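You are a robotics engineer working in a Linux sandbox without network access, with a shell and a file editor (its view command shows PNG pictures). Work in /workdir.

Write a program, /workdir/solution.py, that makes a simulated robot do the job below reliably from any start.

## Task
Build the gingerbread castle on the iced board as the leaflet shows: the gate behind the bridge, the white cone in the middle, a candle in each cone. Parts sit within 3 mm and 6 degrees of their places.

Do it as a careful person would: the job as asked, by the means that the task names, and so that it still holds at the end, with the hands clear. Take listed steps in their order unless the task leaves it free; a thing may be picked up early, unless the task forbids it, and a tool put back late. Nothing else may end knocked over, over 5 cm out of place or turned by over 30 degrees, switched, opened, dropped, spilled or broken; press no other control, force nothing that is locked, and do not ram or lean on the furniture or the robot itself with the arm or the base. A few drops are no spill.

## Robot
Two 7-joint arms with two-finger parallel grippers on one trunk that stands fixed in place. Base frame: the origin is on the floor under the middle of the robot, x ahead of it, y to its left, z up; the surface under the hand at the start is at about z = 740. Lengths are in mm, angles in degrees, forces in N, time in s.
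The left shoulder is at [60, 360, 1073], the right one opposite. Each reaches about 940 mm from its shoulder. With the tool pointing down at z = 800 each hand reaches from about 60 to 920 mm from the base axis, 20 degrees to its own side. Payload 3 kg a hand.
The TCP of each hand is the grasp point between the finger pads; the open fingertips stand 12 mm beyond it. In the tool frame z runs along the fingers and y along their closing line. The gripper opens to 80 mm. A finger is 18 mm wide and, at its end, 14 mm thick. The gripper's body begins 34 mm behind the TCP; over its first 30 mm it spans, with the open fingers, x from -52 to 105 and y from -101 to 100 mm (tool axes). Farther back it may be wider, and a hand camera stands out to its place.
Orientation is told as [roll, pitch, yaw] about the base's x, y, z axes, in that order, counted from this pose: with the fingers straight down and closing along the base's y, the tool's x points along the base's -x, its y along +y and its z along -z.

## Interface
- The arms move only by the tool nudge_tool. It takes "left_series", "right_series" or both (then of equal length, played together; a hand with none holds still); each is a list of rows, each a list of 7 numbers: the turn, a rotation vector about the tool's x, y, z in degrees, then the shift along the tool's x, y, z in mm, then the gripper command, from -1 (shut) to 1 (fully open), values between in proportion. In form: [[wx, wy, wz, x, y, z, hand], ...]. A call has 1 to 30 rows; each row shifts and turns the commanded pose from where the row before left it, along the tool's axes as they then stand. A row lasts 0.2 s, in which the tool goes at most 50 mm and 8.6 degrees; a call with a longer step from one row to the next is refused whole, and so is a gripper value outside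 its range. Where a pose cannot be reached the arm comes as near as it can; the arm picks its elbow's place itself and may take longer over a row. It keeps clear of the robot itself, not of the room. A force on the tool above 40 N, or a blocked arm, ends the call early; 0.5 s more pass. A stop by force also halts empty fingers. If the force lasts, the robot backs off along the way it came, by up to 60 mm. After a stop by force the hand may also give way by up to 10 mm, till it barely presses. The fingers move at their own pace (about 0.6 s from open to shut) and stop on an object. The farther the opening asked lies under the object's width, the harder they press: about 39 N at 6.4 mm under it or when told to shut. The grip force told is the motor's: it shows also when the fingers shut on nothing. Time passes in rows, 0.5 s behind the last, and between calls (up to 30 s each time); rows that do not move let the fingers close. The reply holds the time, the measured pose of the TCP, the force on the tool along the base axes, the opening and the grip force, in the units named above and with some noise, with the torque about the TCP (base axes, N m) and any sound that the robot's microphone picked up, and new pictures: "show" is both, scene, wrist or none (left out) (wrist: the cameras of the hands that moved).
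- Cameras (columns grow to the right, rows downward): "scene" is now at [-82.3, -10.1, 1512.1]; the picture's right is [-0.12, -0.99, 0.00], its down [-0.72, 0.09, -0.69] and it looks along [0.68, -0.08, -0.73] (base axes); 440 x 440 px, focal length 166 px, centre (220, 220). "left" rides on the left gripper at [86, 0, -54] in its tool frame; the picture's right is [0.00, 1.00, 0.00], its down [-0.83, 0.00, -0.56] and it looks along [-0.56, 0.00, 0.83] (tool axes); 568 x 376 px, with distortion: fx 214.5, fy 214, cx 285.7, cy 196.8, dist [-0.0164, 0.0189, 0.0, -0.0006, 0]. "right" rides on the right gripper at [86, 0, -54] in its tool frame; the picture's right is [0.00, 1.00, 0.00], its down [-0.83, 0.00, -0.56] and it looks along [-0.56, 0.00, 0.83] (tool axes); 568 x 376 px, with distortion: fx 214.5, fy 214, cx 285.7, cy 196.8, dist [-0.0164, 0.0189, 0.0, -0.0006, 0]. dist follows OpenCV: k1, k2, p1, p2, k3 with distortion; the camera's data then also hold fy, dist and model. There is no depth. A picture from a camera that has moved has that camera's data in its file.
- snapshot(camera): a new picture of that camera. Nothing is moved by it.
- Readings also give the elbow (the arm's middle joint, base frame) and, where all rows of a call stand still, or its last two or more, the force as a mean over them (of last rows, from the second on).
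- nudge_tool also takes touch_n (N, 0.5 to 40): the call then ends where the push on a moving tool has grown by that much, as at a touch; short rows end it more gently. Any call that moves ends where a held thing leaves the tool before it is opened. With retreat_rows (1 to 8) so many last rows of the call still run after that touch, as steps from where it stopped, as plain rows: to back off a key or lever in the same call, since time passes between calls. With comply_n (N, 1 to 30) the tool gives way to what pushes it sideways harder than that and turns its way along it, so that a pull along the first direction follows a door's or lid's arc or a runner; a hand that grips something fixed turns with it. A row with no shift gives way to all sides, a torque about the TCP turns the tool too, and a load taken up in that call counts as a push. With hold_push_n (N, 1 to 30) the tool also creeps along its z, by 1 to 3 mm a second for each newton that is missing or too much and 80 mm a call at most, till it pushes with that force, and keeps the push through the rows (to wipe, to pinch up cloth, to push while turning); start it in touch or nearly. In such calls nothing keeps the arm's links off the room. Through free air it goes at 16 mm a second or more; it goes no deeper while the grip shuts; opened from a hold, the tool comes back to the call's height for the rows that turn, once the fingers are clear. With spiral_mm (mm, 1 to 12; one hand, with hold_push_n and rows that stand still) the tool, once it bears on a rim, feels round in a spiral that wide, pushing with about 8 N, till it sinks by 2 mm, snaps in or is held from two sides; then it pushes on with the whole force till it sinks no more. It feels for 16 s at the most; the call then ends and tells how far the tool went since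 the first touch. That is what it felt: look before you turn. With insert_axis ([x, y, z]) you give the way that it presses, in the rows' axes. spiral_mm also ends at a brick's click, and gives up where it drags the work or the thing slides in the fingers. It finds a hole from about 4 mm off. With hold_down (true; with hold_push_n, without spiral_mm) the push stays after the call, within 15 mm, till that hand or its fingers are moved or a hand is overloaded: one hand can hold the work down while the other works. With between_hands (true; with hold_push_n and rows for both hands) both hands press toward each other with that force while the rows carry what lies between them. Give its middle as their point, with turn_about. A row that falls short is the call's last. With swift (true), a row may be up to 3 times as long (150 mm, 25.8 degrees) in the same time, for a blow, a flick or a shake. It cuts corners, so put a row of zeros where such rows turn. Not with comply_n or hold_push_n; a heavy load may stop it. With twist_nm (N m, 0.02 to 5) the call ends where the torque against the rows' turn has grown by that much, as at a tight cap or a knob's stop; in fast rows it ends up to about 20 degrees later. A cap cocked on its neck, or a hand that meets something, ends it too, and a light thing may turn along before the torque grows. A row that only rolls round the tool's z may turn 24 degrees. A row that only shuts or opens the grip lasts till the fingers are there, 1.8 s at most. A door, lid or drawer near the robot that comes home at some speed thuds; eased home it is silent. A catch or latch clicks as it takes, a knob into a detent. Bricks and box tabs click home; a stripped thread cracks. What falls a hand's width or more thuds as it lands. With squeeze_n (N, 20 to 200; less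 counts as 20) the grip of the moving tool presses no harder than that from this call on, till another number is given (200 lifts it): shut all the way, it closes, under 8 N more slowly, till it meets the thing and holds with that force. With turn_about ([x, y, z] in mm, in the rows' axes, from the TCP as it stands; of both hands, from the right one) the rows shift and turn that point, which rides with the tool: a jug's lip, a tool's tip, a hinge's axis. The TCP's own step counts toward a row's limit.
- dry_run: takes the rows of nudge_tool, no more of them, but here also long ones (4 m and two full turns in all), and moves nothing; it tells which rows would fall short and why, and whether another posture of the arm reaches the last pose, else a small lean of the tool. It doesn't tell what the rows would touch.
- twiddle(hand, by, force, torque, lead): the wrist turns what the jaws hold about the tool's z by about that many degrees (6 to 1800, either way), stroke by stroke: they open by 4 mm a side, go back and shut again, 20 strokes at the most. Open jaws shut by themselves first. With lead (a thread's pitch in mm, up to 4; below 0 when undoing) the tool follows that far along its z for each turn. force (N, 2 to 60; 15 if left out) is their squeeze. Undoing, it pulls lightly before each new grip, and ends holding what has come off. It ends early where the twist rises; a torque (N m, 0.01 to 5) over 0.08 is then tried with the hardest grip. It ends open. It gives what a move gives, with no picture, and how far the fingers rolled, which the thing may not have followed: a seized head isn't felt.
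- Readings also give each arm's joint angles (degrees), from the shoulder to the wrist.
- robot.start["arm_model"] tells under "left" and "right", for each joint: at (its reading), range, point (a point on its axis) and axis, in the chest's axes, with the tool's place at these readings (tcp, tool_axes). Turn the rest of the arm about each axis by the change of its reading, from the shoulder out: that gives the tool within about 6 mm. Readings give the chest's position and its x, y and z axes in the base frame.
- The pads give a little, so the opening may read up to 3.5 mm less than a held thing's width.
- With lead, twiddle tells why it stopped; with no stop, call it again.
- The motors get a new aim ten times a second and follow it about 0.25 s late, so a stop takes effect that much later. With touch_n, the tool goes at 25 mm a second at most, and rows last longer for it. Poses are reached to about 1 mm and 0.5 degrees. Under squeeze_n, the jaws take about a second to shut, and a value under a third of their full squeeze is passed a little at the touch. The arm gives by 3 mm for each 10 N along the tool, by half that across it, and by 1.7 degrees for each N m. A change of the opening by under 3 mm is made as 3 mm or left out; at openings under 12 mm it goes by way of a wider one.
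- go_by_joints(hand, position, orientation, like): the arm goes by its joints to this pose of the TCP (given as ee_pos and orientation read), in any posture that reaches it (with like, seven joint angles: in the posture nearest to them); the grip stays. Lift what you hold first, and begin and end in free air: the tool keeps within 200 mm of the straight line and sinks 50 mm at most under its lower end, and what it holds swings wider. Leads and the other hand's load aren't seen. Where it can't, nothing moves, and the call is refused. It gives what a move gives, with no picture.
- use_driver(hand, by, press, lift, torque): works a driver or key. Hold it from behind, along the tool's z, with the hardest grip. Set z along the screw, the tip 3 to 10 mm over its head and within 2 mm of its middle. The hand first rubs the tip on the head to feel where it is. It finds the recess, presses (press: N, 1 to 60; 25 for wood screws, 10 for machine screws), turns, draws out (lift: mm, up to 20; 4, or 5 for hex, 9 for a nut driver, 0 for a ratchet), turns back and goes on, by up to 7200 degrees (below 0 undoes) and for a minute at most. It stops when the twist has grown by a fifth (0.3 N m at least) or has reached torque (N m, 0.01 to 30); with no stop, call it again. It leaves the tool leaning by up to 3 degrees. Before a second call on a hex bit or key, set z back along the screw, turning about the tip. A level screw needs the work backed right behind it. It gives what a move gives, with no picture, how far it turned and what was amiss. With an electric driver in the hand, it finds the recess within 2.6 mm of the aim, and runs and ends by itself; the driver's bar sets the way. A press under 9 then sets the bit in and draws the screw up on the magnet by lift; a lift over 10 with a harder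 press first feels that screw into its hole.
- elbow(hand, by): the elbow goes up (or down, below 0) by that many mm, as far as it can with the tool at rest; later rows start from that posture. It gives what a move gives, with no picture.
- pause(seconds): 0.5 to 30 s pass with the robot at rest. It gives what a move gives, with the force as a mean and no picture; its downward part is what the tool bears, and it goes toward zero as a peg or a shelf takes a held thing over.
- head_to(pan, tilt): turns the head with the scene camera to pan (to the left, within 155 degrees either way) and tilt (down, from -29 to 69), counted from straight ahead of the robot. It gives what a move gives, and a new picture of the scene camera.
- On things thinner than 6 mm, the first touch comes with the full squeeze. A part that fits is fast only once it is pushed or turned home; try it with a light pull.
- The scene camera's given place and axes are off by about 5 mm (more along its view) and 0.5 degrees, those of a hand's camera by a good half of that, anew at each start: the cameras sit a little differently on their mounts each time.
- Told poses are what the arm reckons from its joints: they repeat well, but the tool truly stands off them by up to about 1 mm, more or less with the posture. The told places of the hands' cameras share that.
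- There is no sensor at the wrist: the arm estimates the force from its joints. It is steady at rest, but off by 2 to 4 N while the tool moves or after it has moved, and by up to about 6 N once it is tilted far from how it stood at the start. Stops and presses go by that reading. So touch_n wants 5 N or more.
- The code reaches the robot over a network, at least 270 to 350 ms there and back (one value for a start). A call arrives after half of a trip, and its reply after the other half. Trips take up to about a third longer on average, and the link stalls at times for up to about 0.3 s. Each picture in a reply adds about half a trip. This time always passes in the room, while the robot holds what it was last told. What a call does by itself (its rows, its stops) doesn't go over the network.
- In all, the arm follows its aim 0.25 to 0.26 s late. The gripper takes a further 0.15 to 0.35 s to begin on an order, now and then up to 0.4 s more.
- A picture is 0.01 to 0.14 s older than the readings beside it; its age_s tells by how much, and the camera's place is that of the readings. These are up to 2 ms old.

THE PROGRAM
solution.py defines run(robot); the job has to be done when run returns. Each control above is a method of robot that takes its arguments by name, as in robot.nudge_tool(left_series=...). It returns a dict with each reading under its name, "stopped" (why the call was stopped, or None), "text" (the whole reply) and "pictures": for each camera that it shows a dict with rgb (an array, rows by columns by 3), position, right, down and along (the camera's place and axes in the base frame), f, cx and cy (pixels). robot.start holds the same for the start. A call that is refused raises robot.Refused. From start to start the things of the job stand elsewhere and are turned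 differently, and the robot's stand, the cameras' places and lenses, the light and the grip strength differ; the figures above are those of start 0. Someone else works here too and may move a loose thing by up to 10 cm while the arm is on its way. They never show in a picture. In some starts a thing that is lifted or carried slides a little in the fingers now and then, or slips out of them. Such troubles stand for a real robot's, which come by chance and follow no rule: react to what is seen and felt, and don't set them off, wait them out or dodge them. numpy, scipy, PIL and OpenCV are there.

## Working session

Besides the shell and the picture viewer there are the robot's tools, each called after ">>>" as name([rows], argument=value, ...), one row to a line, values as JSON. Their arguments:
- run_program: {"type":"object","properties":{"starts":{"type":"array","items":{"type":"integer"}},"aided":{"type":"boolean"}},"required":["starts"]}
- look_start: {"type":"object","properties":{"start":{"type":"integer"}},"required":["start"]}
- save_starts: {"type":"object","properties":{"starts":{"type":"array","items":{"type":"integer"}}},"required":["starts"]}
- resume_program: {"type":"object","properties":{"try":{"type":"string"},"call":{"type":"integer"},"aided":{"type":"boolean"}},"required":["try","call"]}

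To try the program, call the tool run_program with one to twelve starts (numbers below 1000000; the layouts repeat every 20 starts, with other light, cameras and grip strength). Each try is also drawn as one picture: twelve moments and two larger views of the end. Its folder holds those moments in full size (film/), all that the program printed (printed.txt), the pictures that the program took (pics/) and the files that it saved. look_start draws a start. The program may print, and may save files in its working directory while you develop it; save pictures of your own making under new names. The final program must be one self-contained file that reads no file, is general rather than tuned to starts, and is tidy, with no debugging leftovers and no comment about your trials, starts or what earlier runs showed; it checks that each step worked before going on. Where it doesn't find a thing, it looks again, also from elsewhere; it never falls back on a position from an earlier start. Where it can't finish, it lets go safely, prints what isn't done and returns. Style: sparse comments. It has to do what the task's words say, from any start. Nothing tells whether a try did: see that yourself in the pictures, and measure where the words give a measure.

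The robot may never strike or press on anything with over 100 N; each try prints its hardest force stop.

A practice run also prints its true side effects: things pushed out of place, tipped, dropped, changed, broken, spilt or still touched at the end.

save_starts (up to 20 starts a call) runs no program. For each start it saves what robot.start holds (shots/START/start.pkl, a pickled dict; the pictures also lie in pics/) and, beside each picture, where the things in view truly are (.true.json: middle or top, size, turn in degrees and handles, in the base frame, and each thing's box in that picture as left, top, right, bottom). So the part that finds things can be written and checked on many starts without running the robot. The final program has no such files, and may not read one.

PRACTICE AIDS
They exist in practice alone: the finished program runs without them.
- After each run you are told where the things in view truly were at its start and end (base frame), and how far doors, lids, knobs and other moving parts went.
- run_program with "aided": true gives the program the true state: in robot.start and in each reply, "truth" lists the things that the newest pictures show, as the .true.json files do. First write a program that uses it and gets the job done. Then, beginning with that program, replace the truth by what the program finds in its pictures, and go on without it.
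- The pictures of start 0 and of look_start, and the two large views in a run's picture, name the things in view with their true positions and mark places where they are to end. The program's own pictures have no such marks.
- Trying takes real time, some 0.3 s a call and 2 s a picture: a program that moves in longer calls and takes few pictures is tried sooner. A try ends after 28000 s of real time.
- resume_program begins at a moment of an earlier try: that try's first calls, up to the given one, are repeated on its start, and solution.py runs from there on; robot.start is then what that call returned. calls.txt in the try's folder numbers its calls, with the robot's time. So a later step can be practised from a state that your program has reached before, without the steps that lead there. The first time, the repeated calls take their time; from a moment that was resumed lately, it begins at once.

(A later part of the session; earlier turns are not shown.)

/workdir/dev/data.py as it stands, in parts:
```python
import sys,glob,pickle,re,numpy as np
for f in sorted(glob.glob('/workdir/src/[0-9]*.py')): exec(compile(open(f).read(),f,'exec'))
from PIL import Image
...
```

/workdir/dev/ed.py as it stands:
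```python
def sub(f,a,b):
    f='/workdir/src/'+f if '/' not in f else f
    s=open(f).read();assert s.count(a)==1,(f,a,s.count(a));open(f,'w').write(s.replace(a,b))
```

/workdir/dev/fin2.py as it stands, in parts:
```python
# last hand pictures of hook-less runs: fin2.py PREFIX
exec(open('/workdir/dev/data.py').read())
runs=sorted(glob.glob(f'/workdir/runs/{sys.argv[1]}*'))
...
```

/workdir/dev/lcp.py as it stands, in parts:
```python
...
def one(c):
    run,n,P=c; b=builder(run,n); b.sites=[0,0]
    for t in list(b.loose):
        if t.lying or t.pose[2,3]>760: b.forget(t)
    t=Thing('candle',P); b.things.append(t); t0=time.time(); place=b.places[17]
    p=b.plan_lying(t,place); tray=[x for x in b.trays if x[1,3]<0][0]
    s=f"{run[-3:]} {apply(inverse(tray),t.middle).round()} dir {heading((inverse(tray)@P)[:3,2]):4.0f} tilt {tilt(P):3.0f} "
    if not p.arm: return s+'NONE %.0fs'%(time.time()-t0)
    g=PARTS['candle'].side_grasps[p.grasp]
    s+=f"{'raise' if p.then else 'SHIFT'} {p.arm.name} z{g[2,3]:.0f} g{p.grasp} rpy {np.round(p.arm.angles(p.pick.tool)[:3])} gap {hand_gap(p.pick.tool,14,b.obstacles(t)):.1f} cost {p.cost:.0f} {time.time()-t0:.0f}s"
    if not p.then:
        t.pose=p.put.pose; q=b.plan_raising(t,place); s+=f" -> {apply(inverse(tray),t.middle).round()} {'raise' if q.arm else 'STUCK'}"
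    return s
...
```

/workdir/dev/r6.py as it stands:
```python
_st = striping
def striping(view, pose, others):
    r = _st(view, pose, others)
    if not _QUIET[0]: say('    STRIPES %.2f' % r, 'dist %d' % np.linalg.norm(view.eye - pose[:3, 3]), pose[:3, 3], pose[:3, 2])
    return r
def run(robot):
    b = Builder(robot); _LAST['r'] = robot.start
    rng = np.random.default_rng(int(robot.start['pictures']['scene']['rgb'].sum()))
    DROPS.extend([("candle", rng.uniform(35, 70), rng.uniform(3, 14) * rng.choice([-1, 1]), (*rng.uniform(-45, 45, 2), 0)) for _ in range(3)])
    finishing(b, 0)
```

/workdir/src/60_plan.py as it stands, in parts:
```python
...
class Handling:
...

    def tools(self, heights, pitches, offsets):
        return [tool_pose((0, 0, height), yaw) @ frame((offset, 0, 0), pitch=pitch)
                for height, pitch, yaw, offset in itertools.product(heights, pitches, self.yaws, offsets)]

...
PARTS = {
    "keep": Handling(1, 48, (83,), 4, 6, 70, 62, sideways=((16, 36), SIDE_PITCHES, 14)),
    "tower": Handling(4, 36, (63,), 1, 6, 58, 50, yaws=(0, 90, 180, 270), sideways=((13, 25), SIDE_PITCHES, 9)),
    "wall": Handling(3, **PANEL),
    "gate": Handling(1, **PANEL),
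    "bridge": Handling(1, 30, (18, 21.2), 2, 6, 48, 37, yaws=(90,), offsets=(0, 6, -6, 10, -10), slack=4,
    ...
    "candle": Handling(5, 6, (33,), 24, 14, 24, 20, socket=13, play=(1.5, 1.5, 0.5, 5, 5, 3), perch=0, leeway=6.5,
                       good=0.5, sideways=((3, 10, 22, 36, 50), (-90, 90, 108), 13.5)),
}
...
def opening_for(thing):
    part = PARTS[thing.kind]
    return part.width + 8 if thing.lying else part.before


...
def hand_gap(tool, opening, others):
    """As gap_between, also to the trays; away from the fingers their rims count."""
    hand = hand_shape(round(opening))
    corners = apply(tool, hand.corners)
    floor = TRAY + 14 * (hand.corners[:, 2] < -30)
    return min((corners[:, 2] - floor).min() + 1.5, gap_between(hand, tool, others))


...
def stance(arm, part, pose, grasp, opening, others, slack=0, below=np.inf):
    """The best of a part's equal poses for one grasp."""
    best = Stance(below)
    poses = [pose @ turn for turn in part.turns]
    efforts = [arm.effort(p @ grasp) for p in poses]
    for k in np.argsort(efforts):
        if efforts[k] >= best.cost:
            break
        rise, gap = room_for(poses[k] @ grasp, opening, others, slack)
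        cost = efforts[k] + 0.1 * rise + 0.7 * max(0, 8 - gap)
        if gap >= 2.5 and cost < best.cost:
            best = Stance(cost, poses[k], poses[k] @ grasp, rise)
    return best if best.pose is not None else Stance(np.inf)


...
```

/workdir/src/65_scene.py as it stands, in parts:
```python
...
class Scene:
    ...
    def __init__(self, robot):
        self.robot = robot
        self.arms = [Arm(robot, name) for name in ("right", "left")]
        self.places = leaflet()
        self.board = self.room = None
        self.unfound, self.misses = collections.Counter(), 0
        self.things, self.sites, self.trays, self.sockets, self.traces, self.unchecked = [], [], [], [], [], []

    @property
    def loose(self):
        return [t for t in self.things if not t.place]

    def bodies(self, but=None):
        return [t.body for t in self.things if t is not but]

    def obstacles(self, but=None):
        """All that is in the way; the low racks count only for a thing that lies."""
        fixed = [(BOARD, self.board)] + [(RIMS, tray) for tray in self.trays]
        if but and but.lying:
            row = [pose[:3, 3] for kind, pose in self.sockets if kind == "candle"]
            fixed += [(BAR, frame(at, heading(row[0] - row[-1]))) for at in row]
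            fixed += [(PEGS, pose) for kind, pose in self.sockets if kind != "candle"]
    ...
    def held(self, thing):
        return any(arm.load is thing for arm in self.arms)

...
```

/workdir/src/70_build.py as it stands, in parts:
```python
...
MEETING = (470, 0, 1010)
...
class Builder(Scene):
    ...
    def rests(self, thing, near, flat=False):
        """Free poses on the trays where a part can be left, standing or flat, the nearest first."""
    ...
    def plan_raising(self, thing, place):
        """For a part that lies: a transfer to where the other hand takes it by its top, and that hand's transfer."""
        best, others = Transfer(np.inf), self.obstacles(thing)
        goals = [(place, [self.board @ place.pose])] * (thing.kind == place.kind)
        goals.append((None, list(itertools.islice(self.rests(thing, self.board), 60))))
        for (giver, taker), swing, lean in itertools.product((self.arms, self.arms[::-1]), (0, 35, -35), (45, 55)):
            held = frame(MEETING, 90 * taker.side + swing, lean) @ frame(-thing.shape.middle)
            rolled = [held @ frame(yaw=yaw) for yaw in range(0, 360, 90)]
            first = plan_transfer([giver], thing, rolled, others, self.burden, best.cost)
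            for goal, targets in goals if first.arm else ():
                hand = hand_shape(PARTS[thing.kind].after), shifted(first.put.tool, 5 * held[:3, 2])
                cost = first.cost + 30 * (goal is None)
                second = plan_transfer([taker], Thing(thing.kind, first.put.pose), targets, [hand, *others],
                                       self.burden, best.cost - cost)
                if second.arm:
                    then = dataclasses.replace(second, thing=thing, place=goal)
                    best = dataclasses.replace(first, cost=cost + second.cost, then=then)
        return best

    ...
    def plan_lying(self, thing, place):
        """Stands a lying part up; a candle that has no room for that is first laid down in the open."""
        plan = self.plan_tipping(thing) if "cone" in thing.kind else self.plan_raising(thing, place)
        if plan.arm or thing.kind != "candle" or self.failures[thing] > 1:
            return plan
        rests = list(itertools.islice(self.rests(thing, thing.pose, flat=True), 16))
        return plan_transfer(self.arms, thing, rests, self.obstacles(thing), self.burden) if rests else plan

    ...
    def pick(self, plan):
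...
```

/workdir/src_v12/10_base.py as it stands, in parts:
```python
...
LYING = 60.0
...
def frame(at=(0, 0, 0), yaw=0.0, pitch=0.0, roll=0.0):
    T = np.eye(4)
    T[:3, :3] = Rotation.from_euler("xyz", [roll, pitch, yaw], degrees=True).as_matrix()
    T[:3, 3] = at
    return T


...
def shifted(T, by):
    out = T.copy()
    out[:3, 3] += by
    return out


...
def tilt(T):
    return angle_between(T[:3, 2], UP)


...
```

```bash
cd /workdir && python3 - <<'EOF'
import sys; sys.path.insert(0,'dev')
from ed import sub
sub('src/60_plan.py','''    poses = [pose @ turn for turn in part.turns]
    efforts =''','''    poses = [pose @ turn for turn in part.turns]
    if part.width < 10 and tilt(pose) > LYING:  # only level fingers get round a thin thing on the ground
        poses = [p for p in poses if abs((p @ grasp)[2, 1]) < 0.14]
    efforts =''')
sub('src/70_build.py','self.rests(thing, thing.pose, flat=True), 16)','self.rests(thing, frame(MEETING), flat=True), 8)')
sub('src/70_build.py','''a candle that has no room for that is first laid down in the open."""''','''a candle that has no room for that is first laid down between the arms."""''')
EOF
sed -i 's/s+=f" -> {apply(inverse(tray),t.middle).round()}/s+=f" -> {t.middle.round()}/' dev/lcp.py; python3 dev/lcp.py
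```

```text
100 [ -99. -108.    7.] dir   35 tilt  91 NONE 1s
100 [-65.  78.   7.] dir   52 tilt  90 SHIFT right z22 g2 rpy [-0. -0. 46.] gap 5.0 cost 79 7s -> [582. 136. 747.] raise
100 [-83. 147.  11.] dir   71 tilt 103 raise right z3 g0 rpy [-1. 13. 66.] gap 4.8 cost 58 2s
101 [-83. 115.  12.] dir   54 tilt  84 SHIFT right z22 g2 rpy [-0. -6. 54.] gap 3.4 cost 81 6s -> [551.  81. 747.] raise
101 [-157.   59.   10.] dir   89 tilt  92 raise right z3 g0 rpy [ 0.  2. 87.] gap 2.9 cost 58 2s
101 [-171.  -50.   13.] dir -154 tilt 106 raise right z3 g5 rpy [ -0. -16.  25.] gap 5.8 cost 95 3s
101 [-191.  -44.    4.] dir -146 tilt  93 SHIFT right z22 g7 rpy [ 0. -3. 32.] gap 5.5 cost 80 4s -> [513.  86. 747.] raise
101 [-82. 104.   8.] dir   50 tilt  89 SHIFT right z22 g2 rpy [-0. -1. 49.] gap 6.4 cost 78 6s -> [551.  81. 747.] raise
102 [-132.  165.    2.] dir   63 tilt  89 SHIFT right z22 g2 rpy [-0. -1. 63.] gap 3.5 cost 81 11s -> [570. 183. 747.] raise
102 [-84.  21.   6.] dir   86 tilt  90 NONE 3s
104 [-98.  30.   8.] dir   64 tilt  88 NONE 2s
104 [-80.   9.   7.] dir -120 tilt  89 SHIFT right z22 g7 rpy [-0.  1. 60.] gap 7.9 cost 78 5s -> [502. 166. 747.] raise
105 [-81.   6.   9.] dir  172 tilt  88 SHIFT right z36 g13 rpy [-0. 20. -7.] gap 7.3 cost 146 4s -> [512.  72. 747.] raise
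105 [-207.   33.    4.] dir   41 tilt  90 raise right z3 g0 rpy [ 0.  0. 42.] gap 5.6 cost 58 2s
106 [-152.   64.    7.] dir   83 tilt  88 NONE 2s
106 [-93. 190.   4.] dir   29 tilt  91 raise right z3 g0 rpy [ 0.  1. 26.] gap 5.8 cost 55 4s
106 [-154.   63.   16.] dir   85 tilt  77 SHIFT right z50 g4 rpy [  0. -13.  82.] gap 2.9 cost 195 8s -> [531. 200. 747.] raise
107 [-141.   86.    7.] dir   65 tilt  92 NONE 2s
107 [-140.  114.   11.] dir -121 tilt  94 raise left z3 g0 rpy [   0.    4. -121.] gap 3.1 cost 58 3s
107 [ -82. -121.    7.] dir -165 tilt  90 NONE 1s
113 [-118.  147.   12.] dir   77 tilt 105 raise right z3 g0 rpy [-0. 15. 77.] gap 5.9 cost 58 3s
113 [-171.   68.   12.] dir    6 tilt  75 raise right z3 g0 rpy [  0. -15.   6.] gap 4.0 cost 59 3s
114 [-74.  36.   8.] dir -141 tilt  90 NONE 1s
114 [-94.  30.   9.] dir -121 tilt  88 NONE 1s
114 [-71. -28.   8.] dir -111 tilt  90 SHIFT right z3 g5 rpy [-0.  0. 69.] gap 3.0 cost 5 2s -> [541.  37. 747.] raise
```

```bash
cd /workdir && python3 - <<'EOF'
import sys; sys.path.insert(0,'dev')
from ed import sub
sub('src/60_plan.py','''    part = PARTS[thing.kind]
    return part.width + 8 if thing.lying else part.before
''','''    part = PARTS[thing.kind]
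    return part.width + 7 if thing.lying and part.thin else part.before
''')
sub('src/60_plan.py','if part.width < 10 and tilt(pose) > LYING:','if part.thin and tilt(pose) > LYING:')
sub('src/60_plan.py','''    def tools(self, heights, pitches, offsets):
''','''    @property
    def thin(self):
        return self.width < 10

    def tools(self, heights, pitches, offsets):
''')
sub('src/60_plan.py','(-90, 90, 108), 13.5))','(-90, 90), 13.5))')
sub('src/70_build.py','''                if second.arm:
                    then =''','''                way_in = (shifted(second.pick.tool, far * held[:3, 2]) for far in range(20, 141, 20))
                if second.arm and all(hand_gap(tool, PARTS[thing.kind].before, [hand]) > 2.5 for tool in way_in):
                    then =''')
EOF
python3 dev/lcp.py | cut -c1-150; sed -n 1,40p dev/mcl2.py
```

```text
100 [ -99. -108.    7.] dir   35 tilt  91 NONE 1s
100 [-65.  78.   7.] dir   52 tilt  90 SHIFT right z22 g2 rpy [-0. -0. 46.] gap 5.0 cost 79 7s -> [582. 136. 747.] raise
100 [-83. 147.  11.] dir   71 tilt 103 raise right z3 g0 rpy [-1. 13. 66.] gap 4.8 cost 58 2s
101 [-83. 115.  12.] dir   54 tilt  84 SHIFT right z22 g2 rpy [-0. -6. 54.] gap 3.4 cost 81 6s -> [551.  81. 747.] raise
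101 [-157.   59.   10.] dir   89 tilt  92 NONE 1s
101 [-171.  -50.   13.] dir -154 tilt 106 raise right z3 g5 rpy [ -0. -16.  25.] gap 5.8 cost 175 3s
101 [-191.  -44.    4.] dir -146 tilt  93 SHIFT right z22 g7 rpy [ 0. -3. 32.] gap 5.5 cost 80 4s -> [513.  86. 747.] raise
101 [-82. 104.   8.] dir   50 tilt  89 SHIFT right z22 g2 rpy [-0. -1. 49.] gap 6.4 cost 79 6s -> [551.  81. 747.] raise
102 [-132.  165.    2.] dir   63 tilt  89 SHIFT right z22 g2 rpy [-0. -1. 63.] gap 3.5 cost 81 11s -> [570. 183. 747.] raise
102 [-84.  21.   6.] dir   86 tilt  90 NONE 2s
104 [-98.  30.   8.] dir   64 tilt  88 NONE 1s
104 [-80.   9.   7.] dir -120 tilt  89 SHIFT right z22 g7 rpy [-0.  1. 60.] gap 7.9 cost 78 5s -> [502. 166. 747.] raise
105 [-81.   6.   9.] dir  172 tilt  88 NONE 1s
105 [-207.   33.    4.] dir   41 tilt  90 raise right z3 g0 rpy [ 0.  0. 42.] gap 5.6 cost 58 2s
106 [-152.   64.    7.] dir   83 tilt  88 NONE 2s
106 [-93. 190.   4.] dir   29 tilt  91 raise right z3 g0 rpy [ 0.  1. 26.] gap 5.8 cost 55 3s
106 [-154.   63.   16.] dir   85 tilt  77 SHIFT right z22 g2 rpy [  0. -13.  82.] gap 2.5 cost 83 7s -> [531. 200. 747.] raise
107 [-141.   86.    7.] dir   65 tilt  92 NONE 1s
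107 [-140.  114.   11.] dir -121 tilt  94 raise left z3 g0 rpy [   0.    4. -121.] gap 3.1 cost 58 3s
107 [ -82. -121.    7.] dir -165 tilt  90 NONE 1s
113 [-118.  147.   12.] dir   77 tilt 105 raise right z3 g0 rpy [-0. 15. 77.] gap 5.9 cost 58 3s
113 [-171.   68.   12.] dir    6 tilt  75 raise right z3 g0 rpy [  0. -15.   6.] gap 4.0 cost 59 2s
114 [-74.  36.   8.] dir -141 tilt  90 NONE 1s
114 [-94.  30.   9.] dir -121 tilt  88 NONE 1s
114 [-71. -28.   8.] dir -111 tilt  90 SHIFT right z3 g5 rpy [-0.  0. 69.] gap 3.0 cost 5 2s -> [541.  37. 747.] raise
exec(open('/workdir/dev/mcl.py').read().split("if __name__")[0])
kind=sys.argv[1]
for seed in range(int(sys.argv[2]),int(sys.argv[3])):
    b,t,p=scene(seed%20,kind,seed);t0=time.time();O=b.obstacles(t)
    anyp=plan_transfer(b.arms,t,[t.pose],O,b.burden)
    r=b.plan_raising(t,p);s=''
    if r.arm:
        g=gap_between(hand_shape(PARTS[kind].before),r.then.pick.tool,[(hand_shape(PARTS[kind].width),r.put.tool)],60)
        s='%s g%d %s %s -> g%d %s %s %s gap %.0f'%(r.arm.name,r.grasp,np.round(r.arm.angles(r.pick.tool)),np.round(r.arm.angles(r.put.tool)),r.then.grasp,np.round(r.then.arm.angles(r.then.pick.tool)),np.round(r.then.arm.angles(r.then.put.tool)[1:3]),'place' if r.then.place else 'rest',g)
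    print(kind,seed,'n',len([x for x in b.loose if x.kind==kind]),'pick %.0f raise %.0f'%(anyp.cost,r.cost),s.replace('. ',' ').replace('  ',' '),'%.0fs'%(time.time()-t0),flush=True)
```

```bash
cd /workdir && (python3 dev/mcl2.py tower 0 16 > dev/o1.txt 2>&1 &) ; mkdir -p /tmp/old && sed 's#/workdir/src/\[0-9\]#/workdir/src_v12/[0-9]#' dev/data.py > /tmp/old/data.py && head -5 dev/mcl.py && sed 's#/workdir/dev/data.py#/tmp/old/data.py#; s#/workdir/dev'"'"')#/tmp/old'"'"')#' dev/mcl.py > /tmp/old/mcl.py && sed 's#/workdir/dev/mcl.py#/tmp/old/mcl.py#' dev/mcl2.py > /tmp/old/mcl2.py && python3 /tmp/old/mcl2.py tower 0 16 > dev/o2.txt 2>&1; sleep 15; paste <(cut -c1-60 dev/o1.txt) <(cut -c1-60 dev/o2.txt)
```

```text
exec(open('/workdir/dev/mc.py').read().split("def trial")[0])
def lying(kind):
    sh=SHAPES[kind];P=frame(pitch=104 if 'cone' in kind else 90);P=shifted(P,-apply(P,sh.middle));return shifted(P,-UP*apply(P,sh.corners)[:,2].min())
def scene(s,kind,seed):
    rng=np.random.default_rng(seed);b=fresh(s);skip=rng.integers(PARTS[kind].count)
tower 0 n 1 pick 14 raise 79 left g26 [ 0 18 -78 -13.] [  0 	tower 0 n 1 pick 14 raise 79 left g26 [ 0 18 -78 -13.] [  0 
tower 1 n 3 pick 1 raise 42 left g0 [ 0 15 -83 -15.] [ -0 -3	tower 1 n 3 pick 1 raise 42 left g0 [ 0 15 -83 -15.] [ -0 -3
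tower 2 n 1 pick 14 raise 42 left g0 [ 0 15 -15 22.] [ 0 -30	tower 2 n 1 pick 14 raise 42 left g0 [ 0 15 -15 22.] [ 0 -30
tower 3 n 1 pick 5 raise 40 left g0 [ 0 15 57 118.] [ 0 -30 	tower 3 n 1 pick 5 raise 40 left g0 [ 0 15 57 118.] [ 0 -30 
tower 4 n 2 pick 2 raise 40 left g0 [  0  15 -143 -80.] [ 0 	tower 4 n 2 pick 2 raise 40 left g0 [  0  15 -143 -80.] [ 0 
tower 5 n 2 pick 1 raise 46 left g8 [ 0  0 -48 20.] [ 0 -35 	tower 5 n 2 pick 1 raise 46 left g8 [ 0  0 -48 20.] [ 0 -35 
tower 6 n 3 pick 11 raise 102 left g26 [ 0 18 -63 -22.] [ 0 	tower 6 n 3 pick 11 raise 102 left g26 [ 0 18 -63 -22.] [ 0 
tower 7 n 1 pick 1 raise 39 left g0 [ 0 15 -82 -32.] [ 0 -30	tower 7 n 1 pick 1 raise 39 left g0 [ 0 15 -82 -32.] [ 0 -30
tower 8 n 2 pick inf raise inf  2s	tower 8 n 2 pick inf raise inf  2s
tower 9 n 3 pick 17 raise 105 left g26 [ 0 18 -44 12.] [ 0 5	tower 9 n 3 pick 17 raise 105 left g26 [ 0 18 -44 12.] [ 0 5
tower 10 n 1 pick 9 raise 44 left g0 [ 0 15 88 143.] [ 0 -30	tower 10 n 1 pick 9 raise 44 left g0 [ 0 15 88 143.] [ 0 -30
tower 11 n 4 pick 66 raise 97 left g4 [ 0 15 82 145.] [ -0 -	tower 11 n 4 pick 66 raise 97 left g4 [ 0 15 82 145.] [ -0 -
tower 12 n 2 pick 1 raise 39 left g0 [ 0 15 17 58.] [ 0 -30 	tower 12 n 2 pick 1 raise 39 left g0 [ 0 15 17 58.] [ 0 -30 
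tower 13 n 1 pick 16 raise 74 left g16 [ 0 -18 -49 17.] [ 0 	tower 13 n 1 pick 16 raise 74 left g16 [ 0 -18 -49 17.] [ 0 
tower 14 n 4 pick inf raise inf  2s	tower 14 n 4 pick inf raise inf  2s
tower 15 n 1 pick 2 raise 40 left g0 [  0  15 -128 -81.] [ 0	tower 15 n 1 pick 2 raise 40 left g0 [  0  15 -128 -81.] [ 0
```

```bash
cd /workdir && python3 - <<'EOF'
s=open('dev/r6.py').read()
s=s.replace("rng.uniform(35, 70), rng.uniform(3, 14) * rng.choice([-1, 1]), (*rng.uniform(-45, 45, 2), 0))","rng.uniform(22, 40), rng.uniform(3, 14) * rng.choice([-1, 1]), (rng.uniform(20, 90), rng.uniform(-45, 45), 0))")
open('dev/r6.py','w').write(s)
EOF
tail -3 dev/r6.py; cat src/[0-9]*.py dev/hook.py dev/resume.py dev/r6.py > solution.py && python3 -c "import ast;ast.parse(open('solution.py').read())"
```

```text
    rng = np.random.default_rng(int(robot.start['pictures']['scene']['rgb'].sum()))
    DROPS.extend([("candle", rng.uniform(22, 40), rng.uniform(3, 14) * rng.choice([-1, 1]), (rng.uniform(20, 90), rng.uniform(-45, 45), 0)) for _ in range(3)])
    finishing(b, 0)
```

>>> run_program(starts=[109,110,111,112,114,116,117,119], aided=true)

```text
start 109: the program ran to its end; ended at 1358 s after 639 calls; force stops 0; side effects: none; picture: runs/038_start109/film.png
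truly, at the start (base frame, mm): iced cake board middle [603.0, -7.0, 749.0], turned -93.0 degrees; big gingerbread tower middle [673.0, 290.0, 800.0], turned -87.0 degrees; grooved gingerbread tower middle [669.0, 380.0, 790.0], turned -87.0 degrees; grooved gingerbread tower middle [677.0, 200.0, 790.0], turned -87.0 degrees; grooved gingerbread tower middle [589.0, 377.0, 790.0], turned 3.0 degrees; grooved gingerbread tower middle [597.0, 197.0, 790.0], turned 93.0 degrees; gingerbread gate panel middle [679.0, -374.0, 777.0], turned -88.0 degrees; gingerbread window panel middle [737.0, -372.0, 777.0], turned -88.0 degrees; gingerbread window panel middle [621.0, -376.0, 777.0], turned -88.0 degrees; gingerbread window panel middle [563.0, -378.0, 777.0], turned -88.0 degrees; pink wafer cone middle [512.0, 373.0, 769.0], turned -87.0 degrees; pink wafer cone middle [521.0, 193.0, 769.0], turned -87.0 degrees; birthday candle middle [496.0, -340.0, 772.0], turned -88.0 degrees; pink wafer cone middle [439.0, 370.0, 769.0], turned -87.0 degrees; birthday candle middle [497.0, -380.0, 772.0], turned -88.0 degrees; pink wafer cone middle [443.0, 280.0, 769.0], turned -87.0 degrees
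truly, at the end (base frame, mm): iced cake board middle [603.0, -8.0, 749.0], turned -93.0 degrees; big gingerbread tower middle [624.0, -8.0, 808.0], turned -93.0 degrees; grooved gingerbread tower middle [690.0, 50.0, 798.0], turned 178.0 degrees; grooved gingerbread tower middle [566.0, 56.0, 798.0], turned -94.0 degrees; grooved gingerbread tower middle [683.0, -73.0, 798.0], turned 87.0 degrees; grooved gingerbread tower middle [559.0, -67.0, 798.0], turned -3.0 degrees; gingerbread gate panel middle [562.0, -5.0, 791.0], turned -93.0 degrees; gingerbread window panel middle [687.0, -11.0, 791.0], turned -93.0 degrees; gingerbread window panel middle [627.0, 53.0, 791.0], turned 177.0 degrees; gingerbread window panel middle [621.0, -70.0, 791.0], turned 177.0 degrees; pink wafer cone middle [684.0, -73.0, 862.0], turned -45.0 degrees; birthday candle middle [689.0, 51.0, 901.0], turned -74.0 degrees; pink wafer cone middle [689.0, 51.0, 862.0], turned -108.0 degrees; birthday candle middle [625.0, -8.0, 921.0], turned -97.0 degrees; pink wafer cone middle [560.0, -67.0, 862.0], turned 134.0 degrees; birthday candle middle [560.0, -67.0, 901.0], turned -28.0 degrees
Setback: the pink cone is not where it was.
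Setback: the candle has slipped out of the hand.
Setback: the candle has slipped out of the hand.
Setback: the candle has slipped out of the hand.
The castle is built.
calls [572, 162] clock 1357.5

start 110: the program ran to its end; ended at 1427 s after 662 calls; force stops 0; side effects: none; picture: runs/038_start110/film.png
truly, at the start (base frame, mm): iced cake board middle [626.0, -12.0, 749.0], turned -90.0 degrees; big gingerbread tower middle [728.0, 288.0, 800.0], turned -99.0 degrees; grooved gingerbread tower middle [743.0, 377.0, 790.0], turned -99.0 degrees; grooved gingerbread tower middle [713.0, 200.0, 790.0], turned -99.0 degrees; grooved gingerbread tower middle [664.0, 390.0, 790.0], turned -9.0 degrees; grooved gingerbread tower middle [634.0, 213.0, 790.0], turned 81.0 degrees; gingerbread gate panel middle [690.0, -351.0, 777.0], turned -88.0 degrees; gingerbread window panel middle [748.0, -349.0, 777.0], turned -88.0 degrees; gingerbread window panel middle [632.0, -354.0, 777.0], turned -88.0 degrees; gingerbread window panel middle [574.0, -356.0, 777.0], turned -88.0 degrees; pink wafer cone middle [588.0, 403.0, 769.0], turned -99.0 degrees; birthday candle middle [505.0, -278.0, 772.0], turned -88.0 degrees; pink wafer cone middle [558.0, 226.0, 769.0], turned -99.0 degrees; birthday candle middle [506.0, -318.0, 772.0], turned -88.0 degrees; pink wafer cone middle [516.0, 415.0, 769.0], turned -99.0 degrees; birthday candle middle [508.0, -358.0, 772.0], turned -88.0 degrees
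truly, at the end (base frame, mm): iced cake board middle [626.0, -12.0, 749.0], turned -90.0 degrees; big gingerbread tower middle [648.0, -12.0, 808.0], turned 180.0 degrees; grooved gingerbread tower middle [710.0, 50.0, 798.0], turned -180.0 degrees; grooved gingerbread tower middle [586.0, 50.0, 798.0], turned -90.0 degrees; grooved gingerbread tower middle [586.0, -74.0, 798.0], turned 0.0 degrees; grooved gingerbread tower middle [710.0, -74.0, 798.0], turned 90.0 degrees; gingerbread gate panel middle [585.0, -12.0, 791.0], turned -90.0 degrees; gingerbread window panel middle [710.0, -11.0, 791.0], turned -90.0 degrees; gingerbread window panel middle [648.0, -74.0, 791.0], turned -180.0 degrees; gingerbread window panel middle [647.0, 50.0, 791.0], turned 180.0 degrees; pink wafer cone middle [587.0, -74.0, 862.0], turned 126.0 degrees; birthday candle middle [533.0, -335.0, 747.0], turned 155.0 degrees; pink wafer cone middle [710.0, 51.0, 862.0], turned -99.0 degrees; birthday candle middle [710.0, 51.0, 901.0], turned -86.0 degrees; pink wafer cone middle [586.0, 50.0, 862.0], turned -129.0 degrees; birthday candle middle [587.0, -74.0, 901.0], turned 34.0 degrees
Setback: a white cone is not where it was.
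Setback: the candle has slipped out of the hand.
Setback: the candle has slipped out of the hand.
Setback: the candle has slipped out of the hand.
Setback: a candle is not where it was.
Setback: not found: candle.
Setback: the candle was not gripped.
Setback: there is no way to bring a candle to its place.
Setback: there is no way to bring a candle to its place.
Setback: there is no way to bring a candle to its place.
Setback: there is no way to bring a candle to its place.
Setback: there is no way to bring a candle to its place.
Not done, not in place: 1 x candle
calls [592, 176] clock 1426.4

start 111: the program ran to its end; ended at 1313 s after 614 calls; force stops 0; side effects: none; picture: runs/038_start111/film.png
truly, at the start (base frame, mm): iced cake board middle [602.0, -86.0, 749.0], turned -101.0 degrees; big gingerbread tower middle [672.0, 211.0, 800.0], turned -88.0 degrees; grooved gingerbread tower middle [669.0, 301.0, 790.0], turned -88.0 degrees; grooved gingerbread tower middle [675.0, 121.0, 790.0], turned -88.0 degrees; grooved gingerbread tower middle [589.0, 298.0, 790.0], turned 2.0 degrees; grooved gingerbread tower middle [595.0, 118.0, 790.0], turned 92.0 degrees; gingerbread gate panel middle [620.0, -405.0, 777.0], turned -94.0 degrees; gingerbread window panel middle [678.0, -409.0, 777.0], turned -94.0 degrees; gingerbread window panel middle [562.0, -401.0, 777.0], turned -94.0 degrees; gingerbread window panel middle [505.0, -396.0, 777.0], turned -94.0 degrees; pink wafer cone middle [512.0, 295.0, 769.0], turned -88.0 degrees; birthday candle middle [445.0, -311.0, 772.0], turned -94.0 degrees; pink wafer cone middle [518.0, 115.0, 769.0], turned -88.0 degrees; birthday candle middle [442.0, -351.0, 772.0], turned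 -94.0 degrees; pink wafer cone middle [439.0, 293.0, 769.0], turned -88.0 degrees; birthday candle middle [439.0, -391.0, 772.0], turned -94.0 degrees
truly, at the end (base frame, mm): iced cake board middle [602.0, -86.0, 749.0], turned -101.0 degrees; big gingerbread tower middle [623.0, -89.0, 808.0], turned -101.0 degrees; grooved gingerbread tower middle [550.0, -139.0, 798.0], turned -11.0 degrees; grooved gingerbread tower middle [672.0, -162.0, 798.0], turned 79.0 degrees; grooved gingerbread tower middle [574.0, -18.0, 798.0], turned -100.0 degrees; grooved gingerbread tower middle [696.0, -41.0, 798.0], turned 169.0 degrees; gingerbread gate panel middle [563.0, -78.0, 791.0], turned -101.0 degrees; gingerbread window panel middle [634.0, -28.0, 791.0], turned 169.0 degrees; gingerbread window panel middle [610.0, -151.0, 791.0], turned 169.0 degrees; gingerbread window panel middle [685.0, -102.0, 791.0], turned -101.0 degrees; pink wafer cone middle [574.0, -17.0, 862.0], turned -54.0 degrees; birthday candle middle [550.0, -139.0, 901.0], turned -92.0 degrees; pink wafer cone middle [696.0, -41.0, 862.0], turned -114.0 degrees; birthday candle middle [479.0, -353.0, 747.0], turned 111.0 degrees; pink wafer cone middle [550.0, -139.0, 862.0], turned -41.0 degrees; birthday candle middle [672.0, -163.0, 901.0], turned -45.0 degrees
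Setback: the candle has slipped out of the hand.
Setback: the candle has slipped out of the hand.
Setback: the candle has slipped out of the hand.
Setback: the candle is not where it was.
Setback: there is no way to bring a candle to its place.
Setback: there is no way to bring a candle to its place.
Setback: there is no way to bring a candle to its place.
Setback: there is no way to bring a candle to its place.
Setback: there is no way to bring a candle to its place.
Not done, not in place: 1 x candle
calls [552, 159] clock 1312.6

start 112: the program ran to its end; ended at 1068 s after 516 calls; force stops 0; side effects: none; picture: runs/038_start112/film.png
truly, at the start (base frame, mm): iced cake board middle [589.0, 13.0, 749.0], turned -83.0 degrees; big gingerbread tower middle [671.0, 332.0, 800.0], turned -87.0 degrees; grooved gingerbread tower middle [666.0, 422.0, 790.0], turned -87.0 degrees; grooved gingerbread tower middle [676.0, 242.0, 790.0], turned -87.0 degrees; grooved gingerbread tower middle [586.0, 418.0, 790.0], turned 3.0 degrees; grooved gingerbread tower middle [596.0, 238.0, 790.0], turned 93.0 degrees; gingerbread gate panel middle [633.0, -268.0, 777.0], turned -92.0 degrees; gingerbread window panel middle [691.0, -269.0, 777.0], turned -92.0 degrees; gingerbread window panel middle [575.0, -266.0, 777.0], turned -92.0 degrees; gingerbread window panel middle [517.0, -264.0, 777.0], turned -92.0 degrees; pink wafer cone middle [509.0, 413.0, 769.0], turned -87.0 degrees; pink wafer cone middle [519.0, 234.0, 769.0], turned -87.0 degrees; pink wafer cone middle [436.0, 409.0, 769.0], turned -87.0 degrees; pink wafer cone middle [441.0, 319.0, 769.0], turned -87.0 degrees; white wafer cone middle [514.0, 323.0, 769.0], turned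 -87.0 degrees; chocolate bridge middle [591.0, 328.0, 752.0], turned -87.0 degrees
truly, at the end (base frame, mm): iced cake board middle [589.0, 13.0, 749.0], turned -83.0 degrees; big gingerbread tower middle [611.0, 16.0, 808.0], turned -83.0 degrees; grooved gingerbread tower middle [664.0, 85.0, 798.0], turned -173.0 degrees; grooved gingerbread tower middle [541.0, 69.0, 798.0], turned -83.0 degrees; grooved gingerbread tower middle [557.0, -53.0, 798.0], turned 8.0 degrees; grooved gingerbread tower middle [680.0, -38.0, 798.0], turned 97.0 degrees; gingerbread gate panel middle [548.0, 9.0, 791.0], turned -82.0 degrees; gingerbread window panel middle [601.0, 77.0, 791.0], turned -172.0 degrees; gingerbread window panel middle [618.0, -46.0, 791.0], turned -173.0 degrees; gingerbread window panel middle [672.0, 24.0, 791.0], turned -83.0 degrees; pink wafer cone middle [557.0, -54.0, 862.0], turned -127.0 degrees; birthday candle middle [664.0, 85.0, 901.0], turned -56.0 degrees; pink wafer cone middle [680.0, -38.0, 862.0], turned -110.0 degrees; birthday candle middle [680.0, -38.0, 901.0], turned -41.0 degrees; pink wafer cone middle [541.0, 69.0, 862.0], turned -125.0 degrees; birthday candle middle [549.0, -267.0, 747.0], turned -26.0 degrees
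Setback: the candle has slipped out of the hand.
Setback: the candle has slipped out of the hand.
Setback: the candle has slipped out of the hand.
Setback: there is no way to bring a candle to its place.
Setback: there is no way to bring a candle to its place.
Setback: there is no way to bring a candle to its place.
Setback: there is no way to bring a candle to its place.
Setback: there is no way to bring a candle to its place.
Not done, not in place: 2 x candle
calls [464, 132] clock 1067.5

start 114: the program ran to its end; ended at 1719 s after 787 calls; force stops 0; side effects: none; picture: runs/038_start114/film.png
truly, at the start (base frame, mm): iced cake board middle [713.0, -188.0, 749.0], turned -83.0 degrees; big gingerbread tower middle [769.0, 117.0, 800.0], turned -92.0 degrees; grooved gingerbread tower middle [773.0, 207.0, 790.0], turned -92.0 degrees; grooved gingerbread tower middle [765.0, 27.0, 790.0], turned -92.0 degrees; grooved gingerbread tower middle [693.0, 210.0, 790.0], turned -2.0 degrees; grooved gingerbread tower middle [685.0, 31.0, 790.0], turned 88.0 degrees; gingerbread gate panel middle [720.0, -490.0, 777.0], turned -91.0 degrees; gingerbread window panel middle [778.0, -491.0, 777.0], turned -91.0 degrees; gingerbread window panel middle [662.0, -489.0, 777.0], turned -91.0 degrees; gingerbread window panel middle [604.0, -488.0, 777.0], turned -91.0 degrees; pink wafer cone middle [616.0, 214.0, 769.0], turned -92.0 degrees; birthday candle middle [539.0, -408.0, 772.0], turned -91.0 degrees; pink wafer cone middle [608.0, 34.0, 769.0], turned -92.0 degrees; birthday candle middle [539.0, -448.0, 772.0], turned -91.0 degrees; pink wafer cone middle [543.0, 217.0, 769.0], turned -92.0 degrees; birthday candle middle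 [538.0, -488.0, 772.0], turned -91.0 degrees
truly, at the end (base frame, mm): iced cake board middle [713.0, -188.0, 749.0], turned -83.0 degrees; big gingerbread tower middle [735.0, -186.0, 808.0], turned -83.0 degrees; grooved gingerbread tower middle [666.0, -132.0, 798.0], turned -83.0 degrees; grooved gingerbread tower middle [790.0, -117.0, 798.0], turned -173.0 degrees; grooved gingerbread tower middle [681.0, -255.0, 798.0], turned 6.0 degrees; grooved gingerbread tower middle [804.0, -240.0, 798.0], turned 96.0 degrees; gingerbread gate panel middle [674.0, -194.0, 791.0], turned -83.0 degrees; gingerbread window panel middle [797.0, -179.0, 791.0], turned -83.0 degrees; gingerbread window panel middle [742.0, -247.0, 791.0], turned -173.0 degrees; gingerbread window panel middle [728.0, -125.0, 791.0], turned -173.0 degrees; pink wafer cone middle [666.0, -132.0, 862.0], turned -71.0 degrees; birthday candle middle [666.0, -132.0, 901.0], turned -58.0 degrees; pink wafer cone middle [805.0, -240.0, 862.0], turned -114.0 degrees; birthday candle middle [789.0, -117.0, 901.0], turned 71.0 degrees; pink wafer cone middle [680.0, -255.0, 862.0], turned -71.0 degrees; birthday candle middle [735.0, -186.0, 921.0], turned 138.0 degrees
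Setback: the bridge is not where it was.
Setback: the bridge is not where it was.
Setback: the bridge is not where it was.
Setback: the bridge is not where it was.
Setback: the candle has slipped out of the hand.
Setback: the candle has slipped out of the hand.
Setback: the candle has slipped out of the hand.
The castle is built.
calls [709, 200] clock 1719.2

start 116: the program ran to its end; ended at 1335 s after 614 calls; force stops 0; side effects: none; picture: runs/038_start116/film.png
truly, at the start (base frame, mm): iced cake board middle [500.0, 10.0, 749.0], turned -85.0 degrees; big gingerbread tower middle [647.0, 354.0, 800.0], turned -90.0 degrees; grooved gingerbread tower middle [648.0, 444.0, 790.0], turned -90.0 degrees; grooved gingerbread tower middle [647.0, 264.0, 790.0], turned -90.0 degrees; grooved gingerbread tower middle [568.0, 445.0, 790.0], turned 0.0 degrees; grooved gingerbread tower middle [567.0, 265.0, 790.0], turned 90.0 degrees; gingerbread gate panel middle [578.0, -274.0, 777.0], turned -87.0 degrees; gingerbread window panel middle [636.0, -271.0, 777.0], turned -87.0 degrees; gingerbread window panel middle [520.0, -278.0, 777.0], turned -87.0 degrees; gingerbread window panel middle [462.0, -281.0, 777.0], turned -87.0 degrees; pink wafer cone middle [491.0, 445.0, 769.0], turned -90.0 degrees; birthday candle middle [392.0, -205.0, 772.0], turned -87.0 degrees; pink wafer cone middle [490.0, 265.0, 769.0], turned -90.0 degrees; birthday candle middle [394.0, -245.0, 772.0], turned -87.0 degrees; pink wafer cone middle [418.0, 446.0, 769.0], turned -90.0 degrees; birthday candle middle [397.0, -285.0, 772.0], turned -87.0 degrees
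truly, at the end (base frame, mm): iced cake board middle [500.0, 10.0, 749.0], turned -85.0 degrees; big gingerbread tower middle [522.0, 12.0, 808.0], turned -85.0 degrees; grooved gingerbread tower middle [578.0, 79.0, 798.0], turned -175.0 degrees; grooved gingerbread tower middle [454.0, 68.0, 798.0], turned -85.0 degrees; grooved gingerbread tower middle [465.0, -56.0, 798.0], turned 5.0 degrees; grooved gingerbread tower middle [589.0, -45.0, 798.0], turned 95.0 degrees; gingerbread gate panel middle [460.0, 6.0, 791.0], turned -85.0 degrees; gingerbread window panel middle [515.0, 73.0, 791.0], turned -175.0 degrees; gingerbread window panel middle [527.0, -50.0, 791.0], turned -175.0 degrees; gingerbread window panel middle [584.0, 17.0, 791.0], turned -85.0 degrees; pink wafer cone middle [578.0, 80.0, 862.0], turned -100.0 degrees; birthday candle middle [466.0, -55.0, 901.0], turned 101.0 degrees; pink wafer cone middle [589.0, -44.0, 862.0], turned -115.0 degrees; birthday candle middle [578.0, 79.0, 901.0], turned -53.0 degrees; pink wafer cone middle [454.0, 69.0, 862.0], turned -131.0 degrees; birthday candle middle [454.0, 69.0, 901.0], turned -21.0 degrees
Setback: the candle has slipped out of the hand.
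Setback: the candle has slipped out of the hand.
Setback: the candle has slipped out of the hand.
The castle is built.
calls [541, 152] clock 1335.0

start 117: the program ran to its end; ended at 1503 s after 702 calls; force stops 0; side effects: none; picture: runs/038_start117/film.png
truly, at the start (base frame, mm): iced cake board middle [709.0, -93.0, 749.0], turned -83.0 degrees; big gingerbread tower middle [820.0, 212.0, 800.0], turned -88.0 degrees; grooved gingerbread tower middle [816.0, 302.0, 790.0], turned -88.0 degrees; grooved gingerbread tower middle [824.0, 122.0, 790.0], turned -88.0 degrees; grooved gingerbread tower middle [736.0, 298.0, 790.0], turned 2.0 degrees; grooved gingerbread tower middle [744.0, 118.0, 790.0], turned 92.0 degrees; gingerbread gate panel middle [768.0, -432.0, 777.0], turned -89.0 degrees; gingerbread window panel middle [826.0, -431.0, 777.0], turned -89.0 degrees; gingerbread window panel middle [710.0, -433.0, 777.0], turned -89.0 degrees; gingerbread window panel middle [652.0, -434.0, 777.0], turned -89.0 degrees; pink wafer cone middle [659.0, 295.0, 769.0], turned -88.0 degrees; birthday candle middle [585.0, -355.0, 772.0], turned -89.0 degrees; pink wafer cone middle [667.0, 115.0, 769.0], turned -88.0 degrees; birthday candle middle [586.0, -395.0, 772.0], turned -89.0 degrees; pink wafer cone middle [587.0, 292.0, 769.0], turned -88.0 degrees; birthday candle middle [586.0, -435.0, 772.0], turned -89.0 degrees
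truly, at the end (base frame, mm): iced cake board middle [709.0, -93.0, 749.0], turned -83.0 degrees; big gingerbread tower middle [730.0, -91.0, 808.0], turned -83.0 degrees; grooved gingerbread tower middle [662.0, -37.0, 798.0], turned -83.0 degrees; grooved gingerbread tower middle [784.0, -21.0, 798.0], turned -172.0 degrees; grooved gingerbread tower middle [677.0, -160.0, 798.0], turned 7.0 degrees; grooved gingerbread tower middle [801.0, -144.0, 798.0], turned 97.0 degrees; gingerbread gate panel middle [669.0, -98.0, 791.0], turned -83.0 degrees; gingerbread window panel middle [723.0, -29.0, 791.0], turned -172.0 degrees; gingerbread window panel middle [793.0, -83.0, 791.0], turned -82.0 degrees; gingerbread window panel middle [739.0, -152.0, 791.0], turned -173.0 degrees; pink wafer cone middle [677.0, -160.0, 862.0], turned -5.0 degrees; birthday candle middle [801.0, -144.0, 901.0], turned 59.0 degrees; pink wafer cone middle [801.0, -144.0, 862.0], turned -110.0 degrees; birthday candle middle [661.0, -37.0, 901.0], turned 77.0 degrees; pink wafer cone middle [661.0, -37.0, 862.0], turned -36.0 degrees; birthday candle middle [730.0, -91.0, 921.0], turned 154.0 degrees
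Setback: the candle has slipped out of the hand.
Setback: the candle has slipped out of the hand.
Setback: the candle has slipped out of the hand.
The castle is built.
calls [640, 181] clock 1502.3

start 119: the program ran to its end; ended at 1529 s after 726 calls; force stops 0; side effects: none; picture: runs/038_start119/film.png
truly, at the start (base frame, mm): iced cake board middle [613.0, 76.0, 749.0], turned -103.0 degrees; big gingerbread tower middle [734.0, 398.0, 800.0], turned -88.0 degrees; grooved gingerbread tower middle [731.0, 488.0, 790.0], turned -88.0 degrees; grooved gingerbread tower middle [737.0, 308.0, 790.0], turned -88.0 degrees; grooved gingerbread tower middle [651.0, 485.0, 790.0], turned 2.0 degrees; grooved gingerbread tower middle [657.0, 305.0, 790.0], turned 92.0 degrees; gingerbread gate panel middle [689.0, -236.0, 777.0], turned -94.0 degrees; gingerbread window panel middle [747.0, -240.0, 777.0], turned -94.0 degrees; gingerbread window panel middle [632.0, -232.0, 777.0], turned -94.0 degrees; gingerbread window panel middle [574.0, -228.0, 777.0], turned -94.0 degrees; pink wafer cone middle [574.0, 483.0, 769.0], turned -88.0 degrees; birthday candle middle [514.0, -143.0, 772.0], turned -94.0 degrees; pink wafer cone middle [580.0, 303.0, 769.0], turned -88.0 degrees; birthday candle middle [511.0, -183.0, 772.0], turned -94.0 degrees; pink wafer cone middle [501.0, 480.0, 769.0], turned -88.0 degrees; birthday candle middle [508.0, -223.0, 772.0], turned -94.0 degrees
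truly, at the end (base frame, mm): iced cake board middle [613.0, 76.0, 749.0], turned -103.0 degrees; big gingerbread tower middle [634.0, 71.0, 808.0], turned 167.0 degrees; grooved gingerbread tower middle [560.0, 24.0, 798.0], turned -13.0 degrees; grooved gingerbread tower middle [709.0, 117.0, 798.0], turned 168.0 degrees; grooved gingerbread tower middle [588.0, 145.0, 798.0], turned -103.0 degrees; grooved gingerbread tower middle [682.0, -3.0, 798.0], turned 77.0 degrees; gingerbread gate panel middle [574.0, 86.0, 791.0], turned -103.0 degrees; gingerbread window panel middle [621.0, 10.0, 791.0], turned -13.0 degrees; gingerbread window panel middle [648.0, 131.0, 791.0], turned -13.0 degrees; gingerbread window panel middle [696.0, 56.0, 791.0], turned -103.0 degrees; pink wafer cone middle [588.0, 145.0, 862.0], turned -132.0 degrees; birthday candle middle [709.0, 117.0, 901.0], turned -82.0 degrees; pink wafer cone middle [709.0, 118.0, 862.0], turned -116.0 degrees; birthday candle middle [607.0, -163.0, 747.0], turned -175.0 degrees; pink wafer cone middle [560.0, 24.0, 862.0], turned 169.0 degrees; pink wafer cone middle [682.0, -3.0, 862.0], turned 169.0 degrees
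Setback: the pink cone is not where it was.
Setback: the candle has slipped out of the hand.
Setback: the candle has slipped out of the hand.
Setback: a candle is not where it was.
Setback: the candle is not where it was.
Setback: the left arm fell short.
Setback: the left arm fell short.
Setback: the hand met something on its way to the candle.
Setback: the hand met something on its way to the candle.
Setback: the hand met something on its way to the candle.
Setback: the hand met something on its way to the candle.
Setback: the hand met something on its way to the candle.
Not done, not in place: 1 x candle
calls [656, 181] clock 1529.2
```

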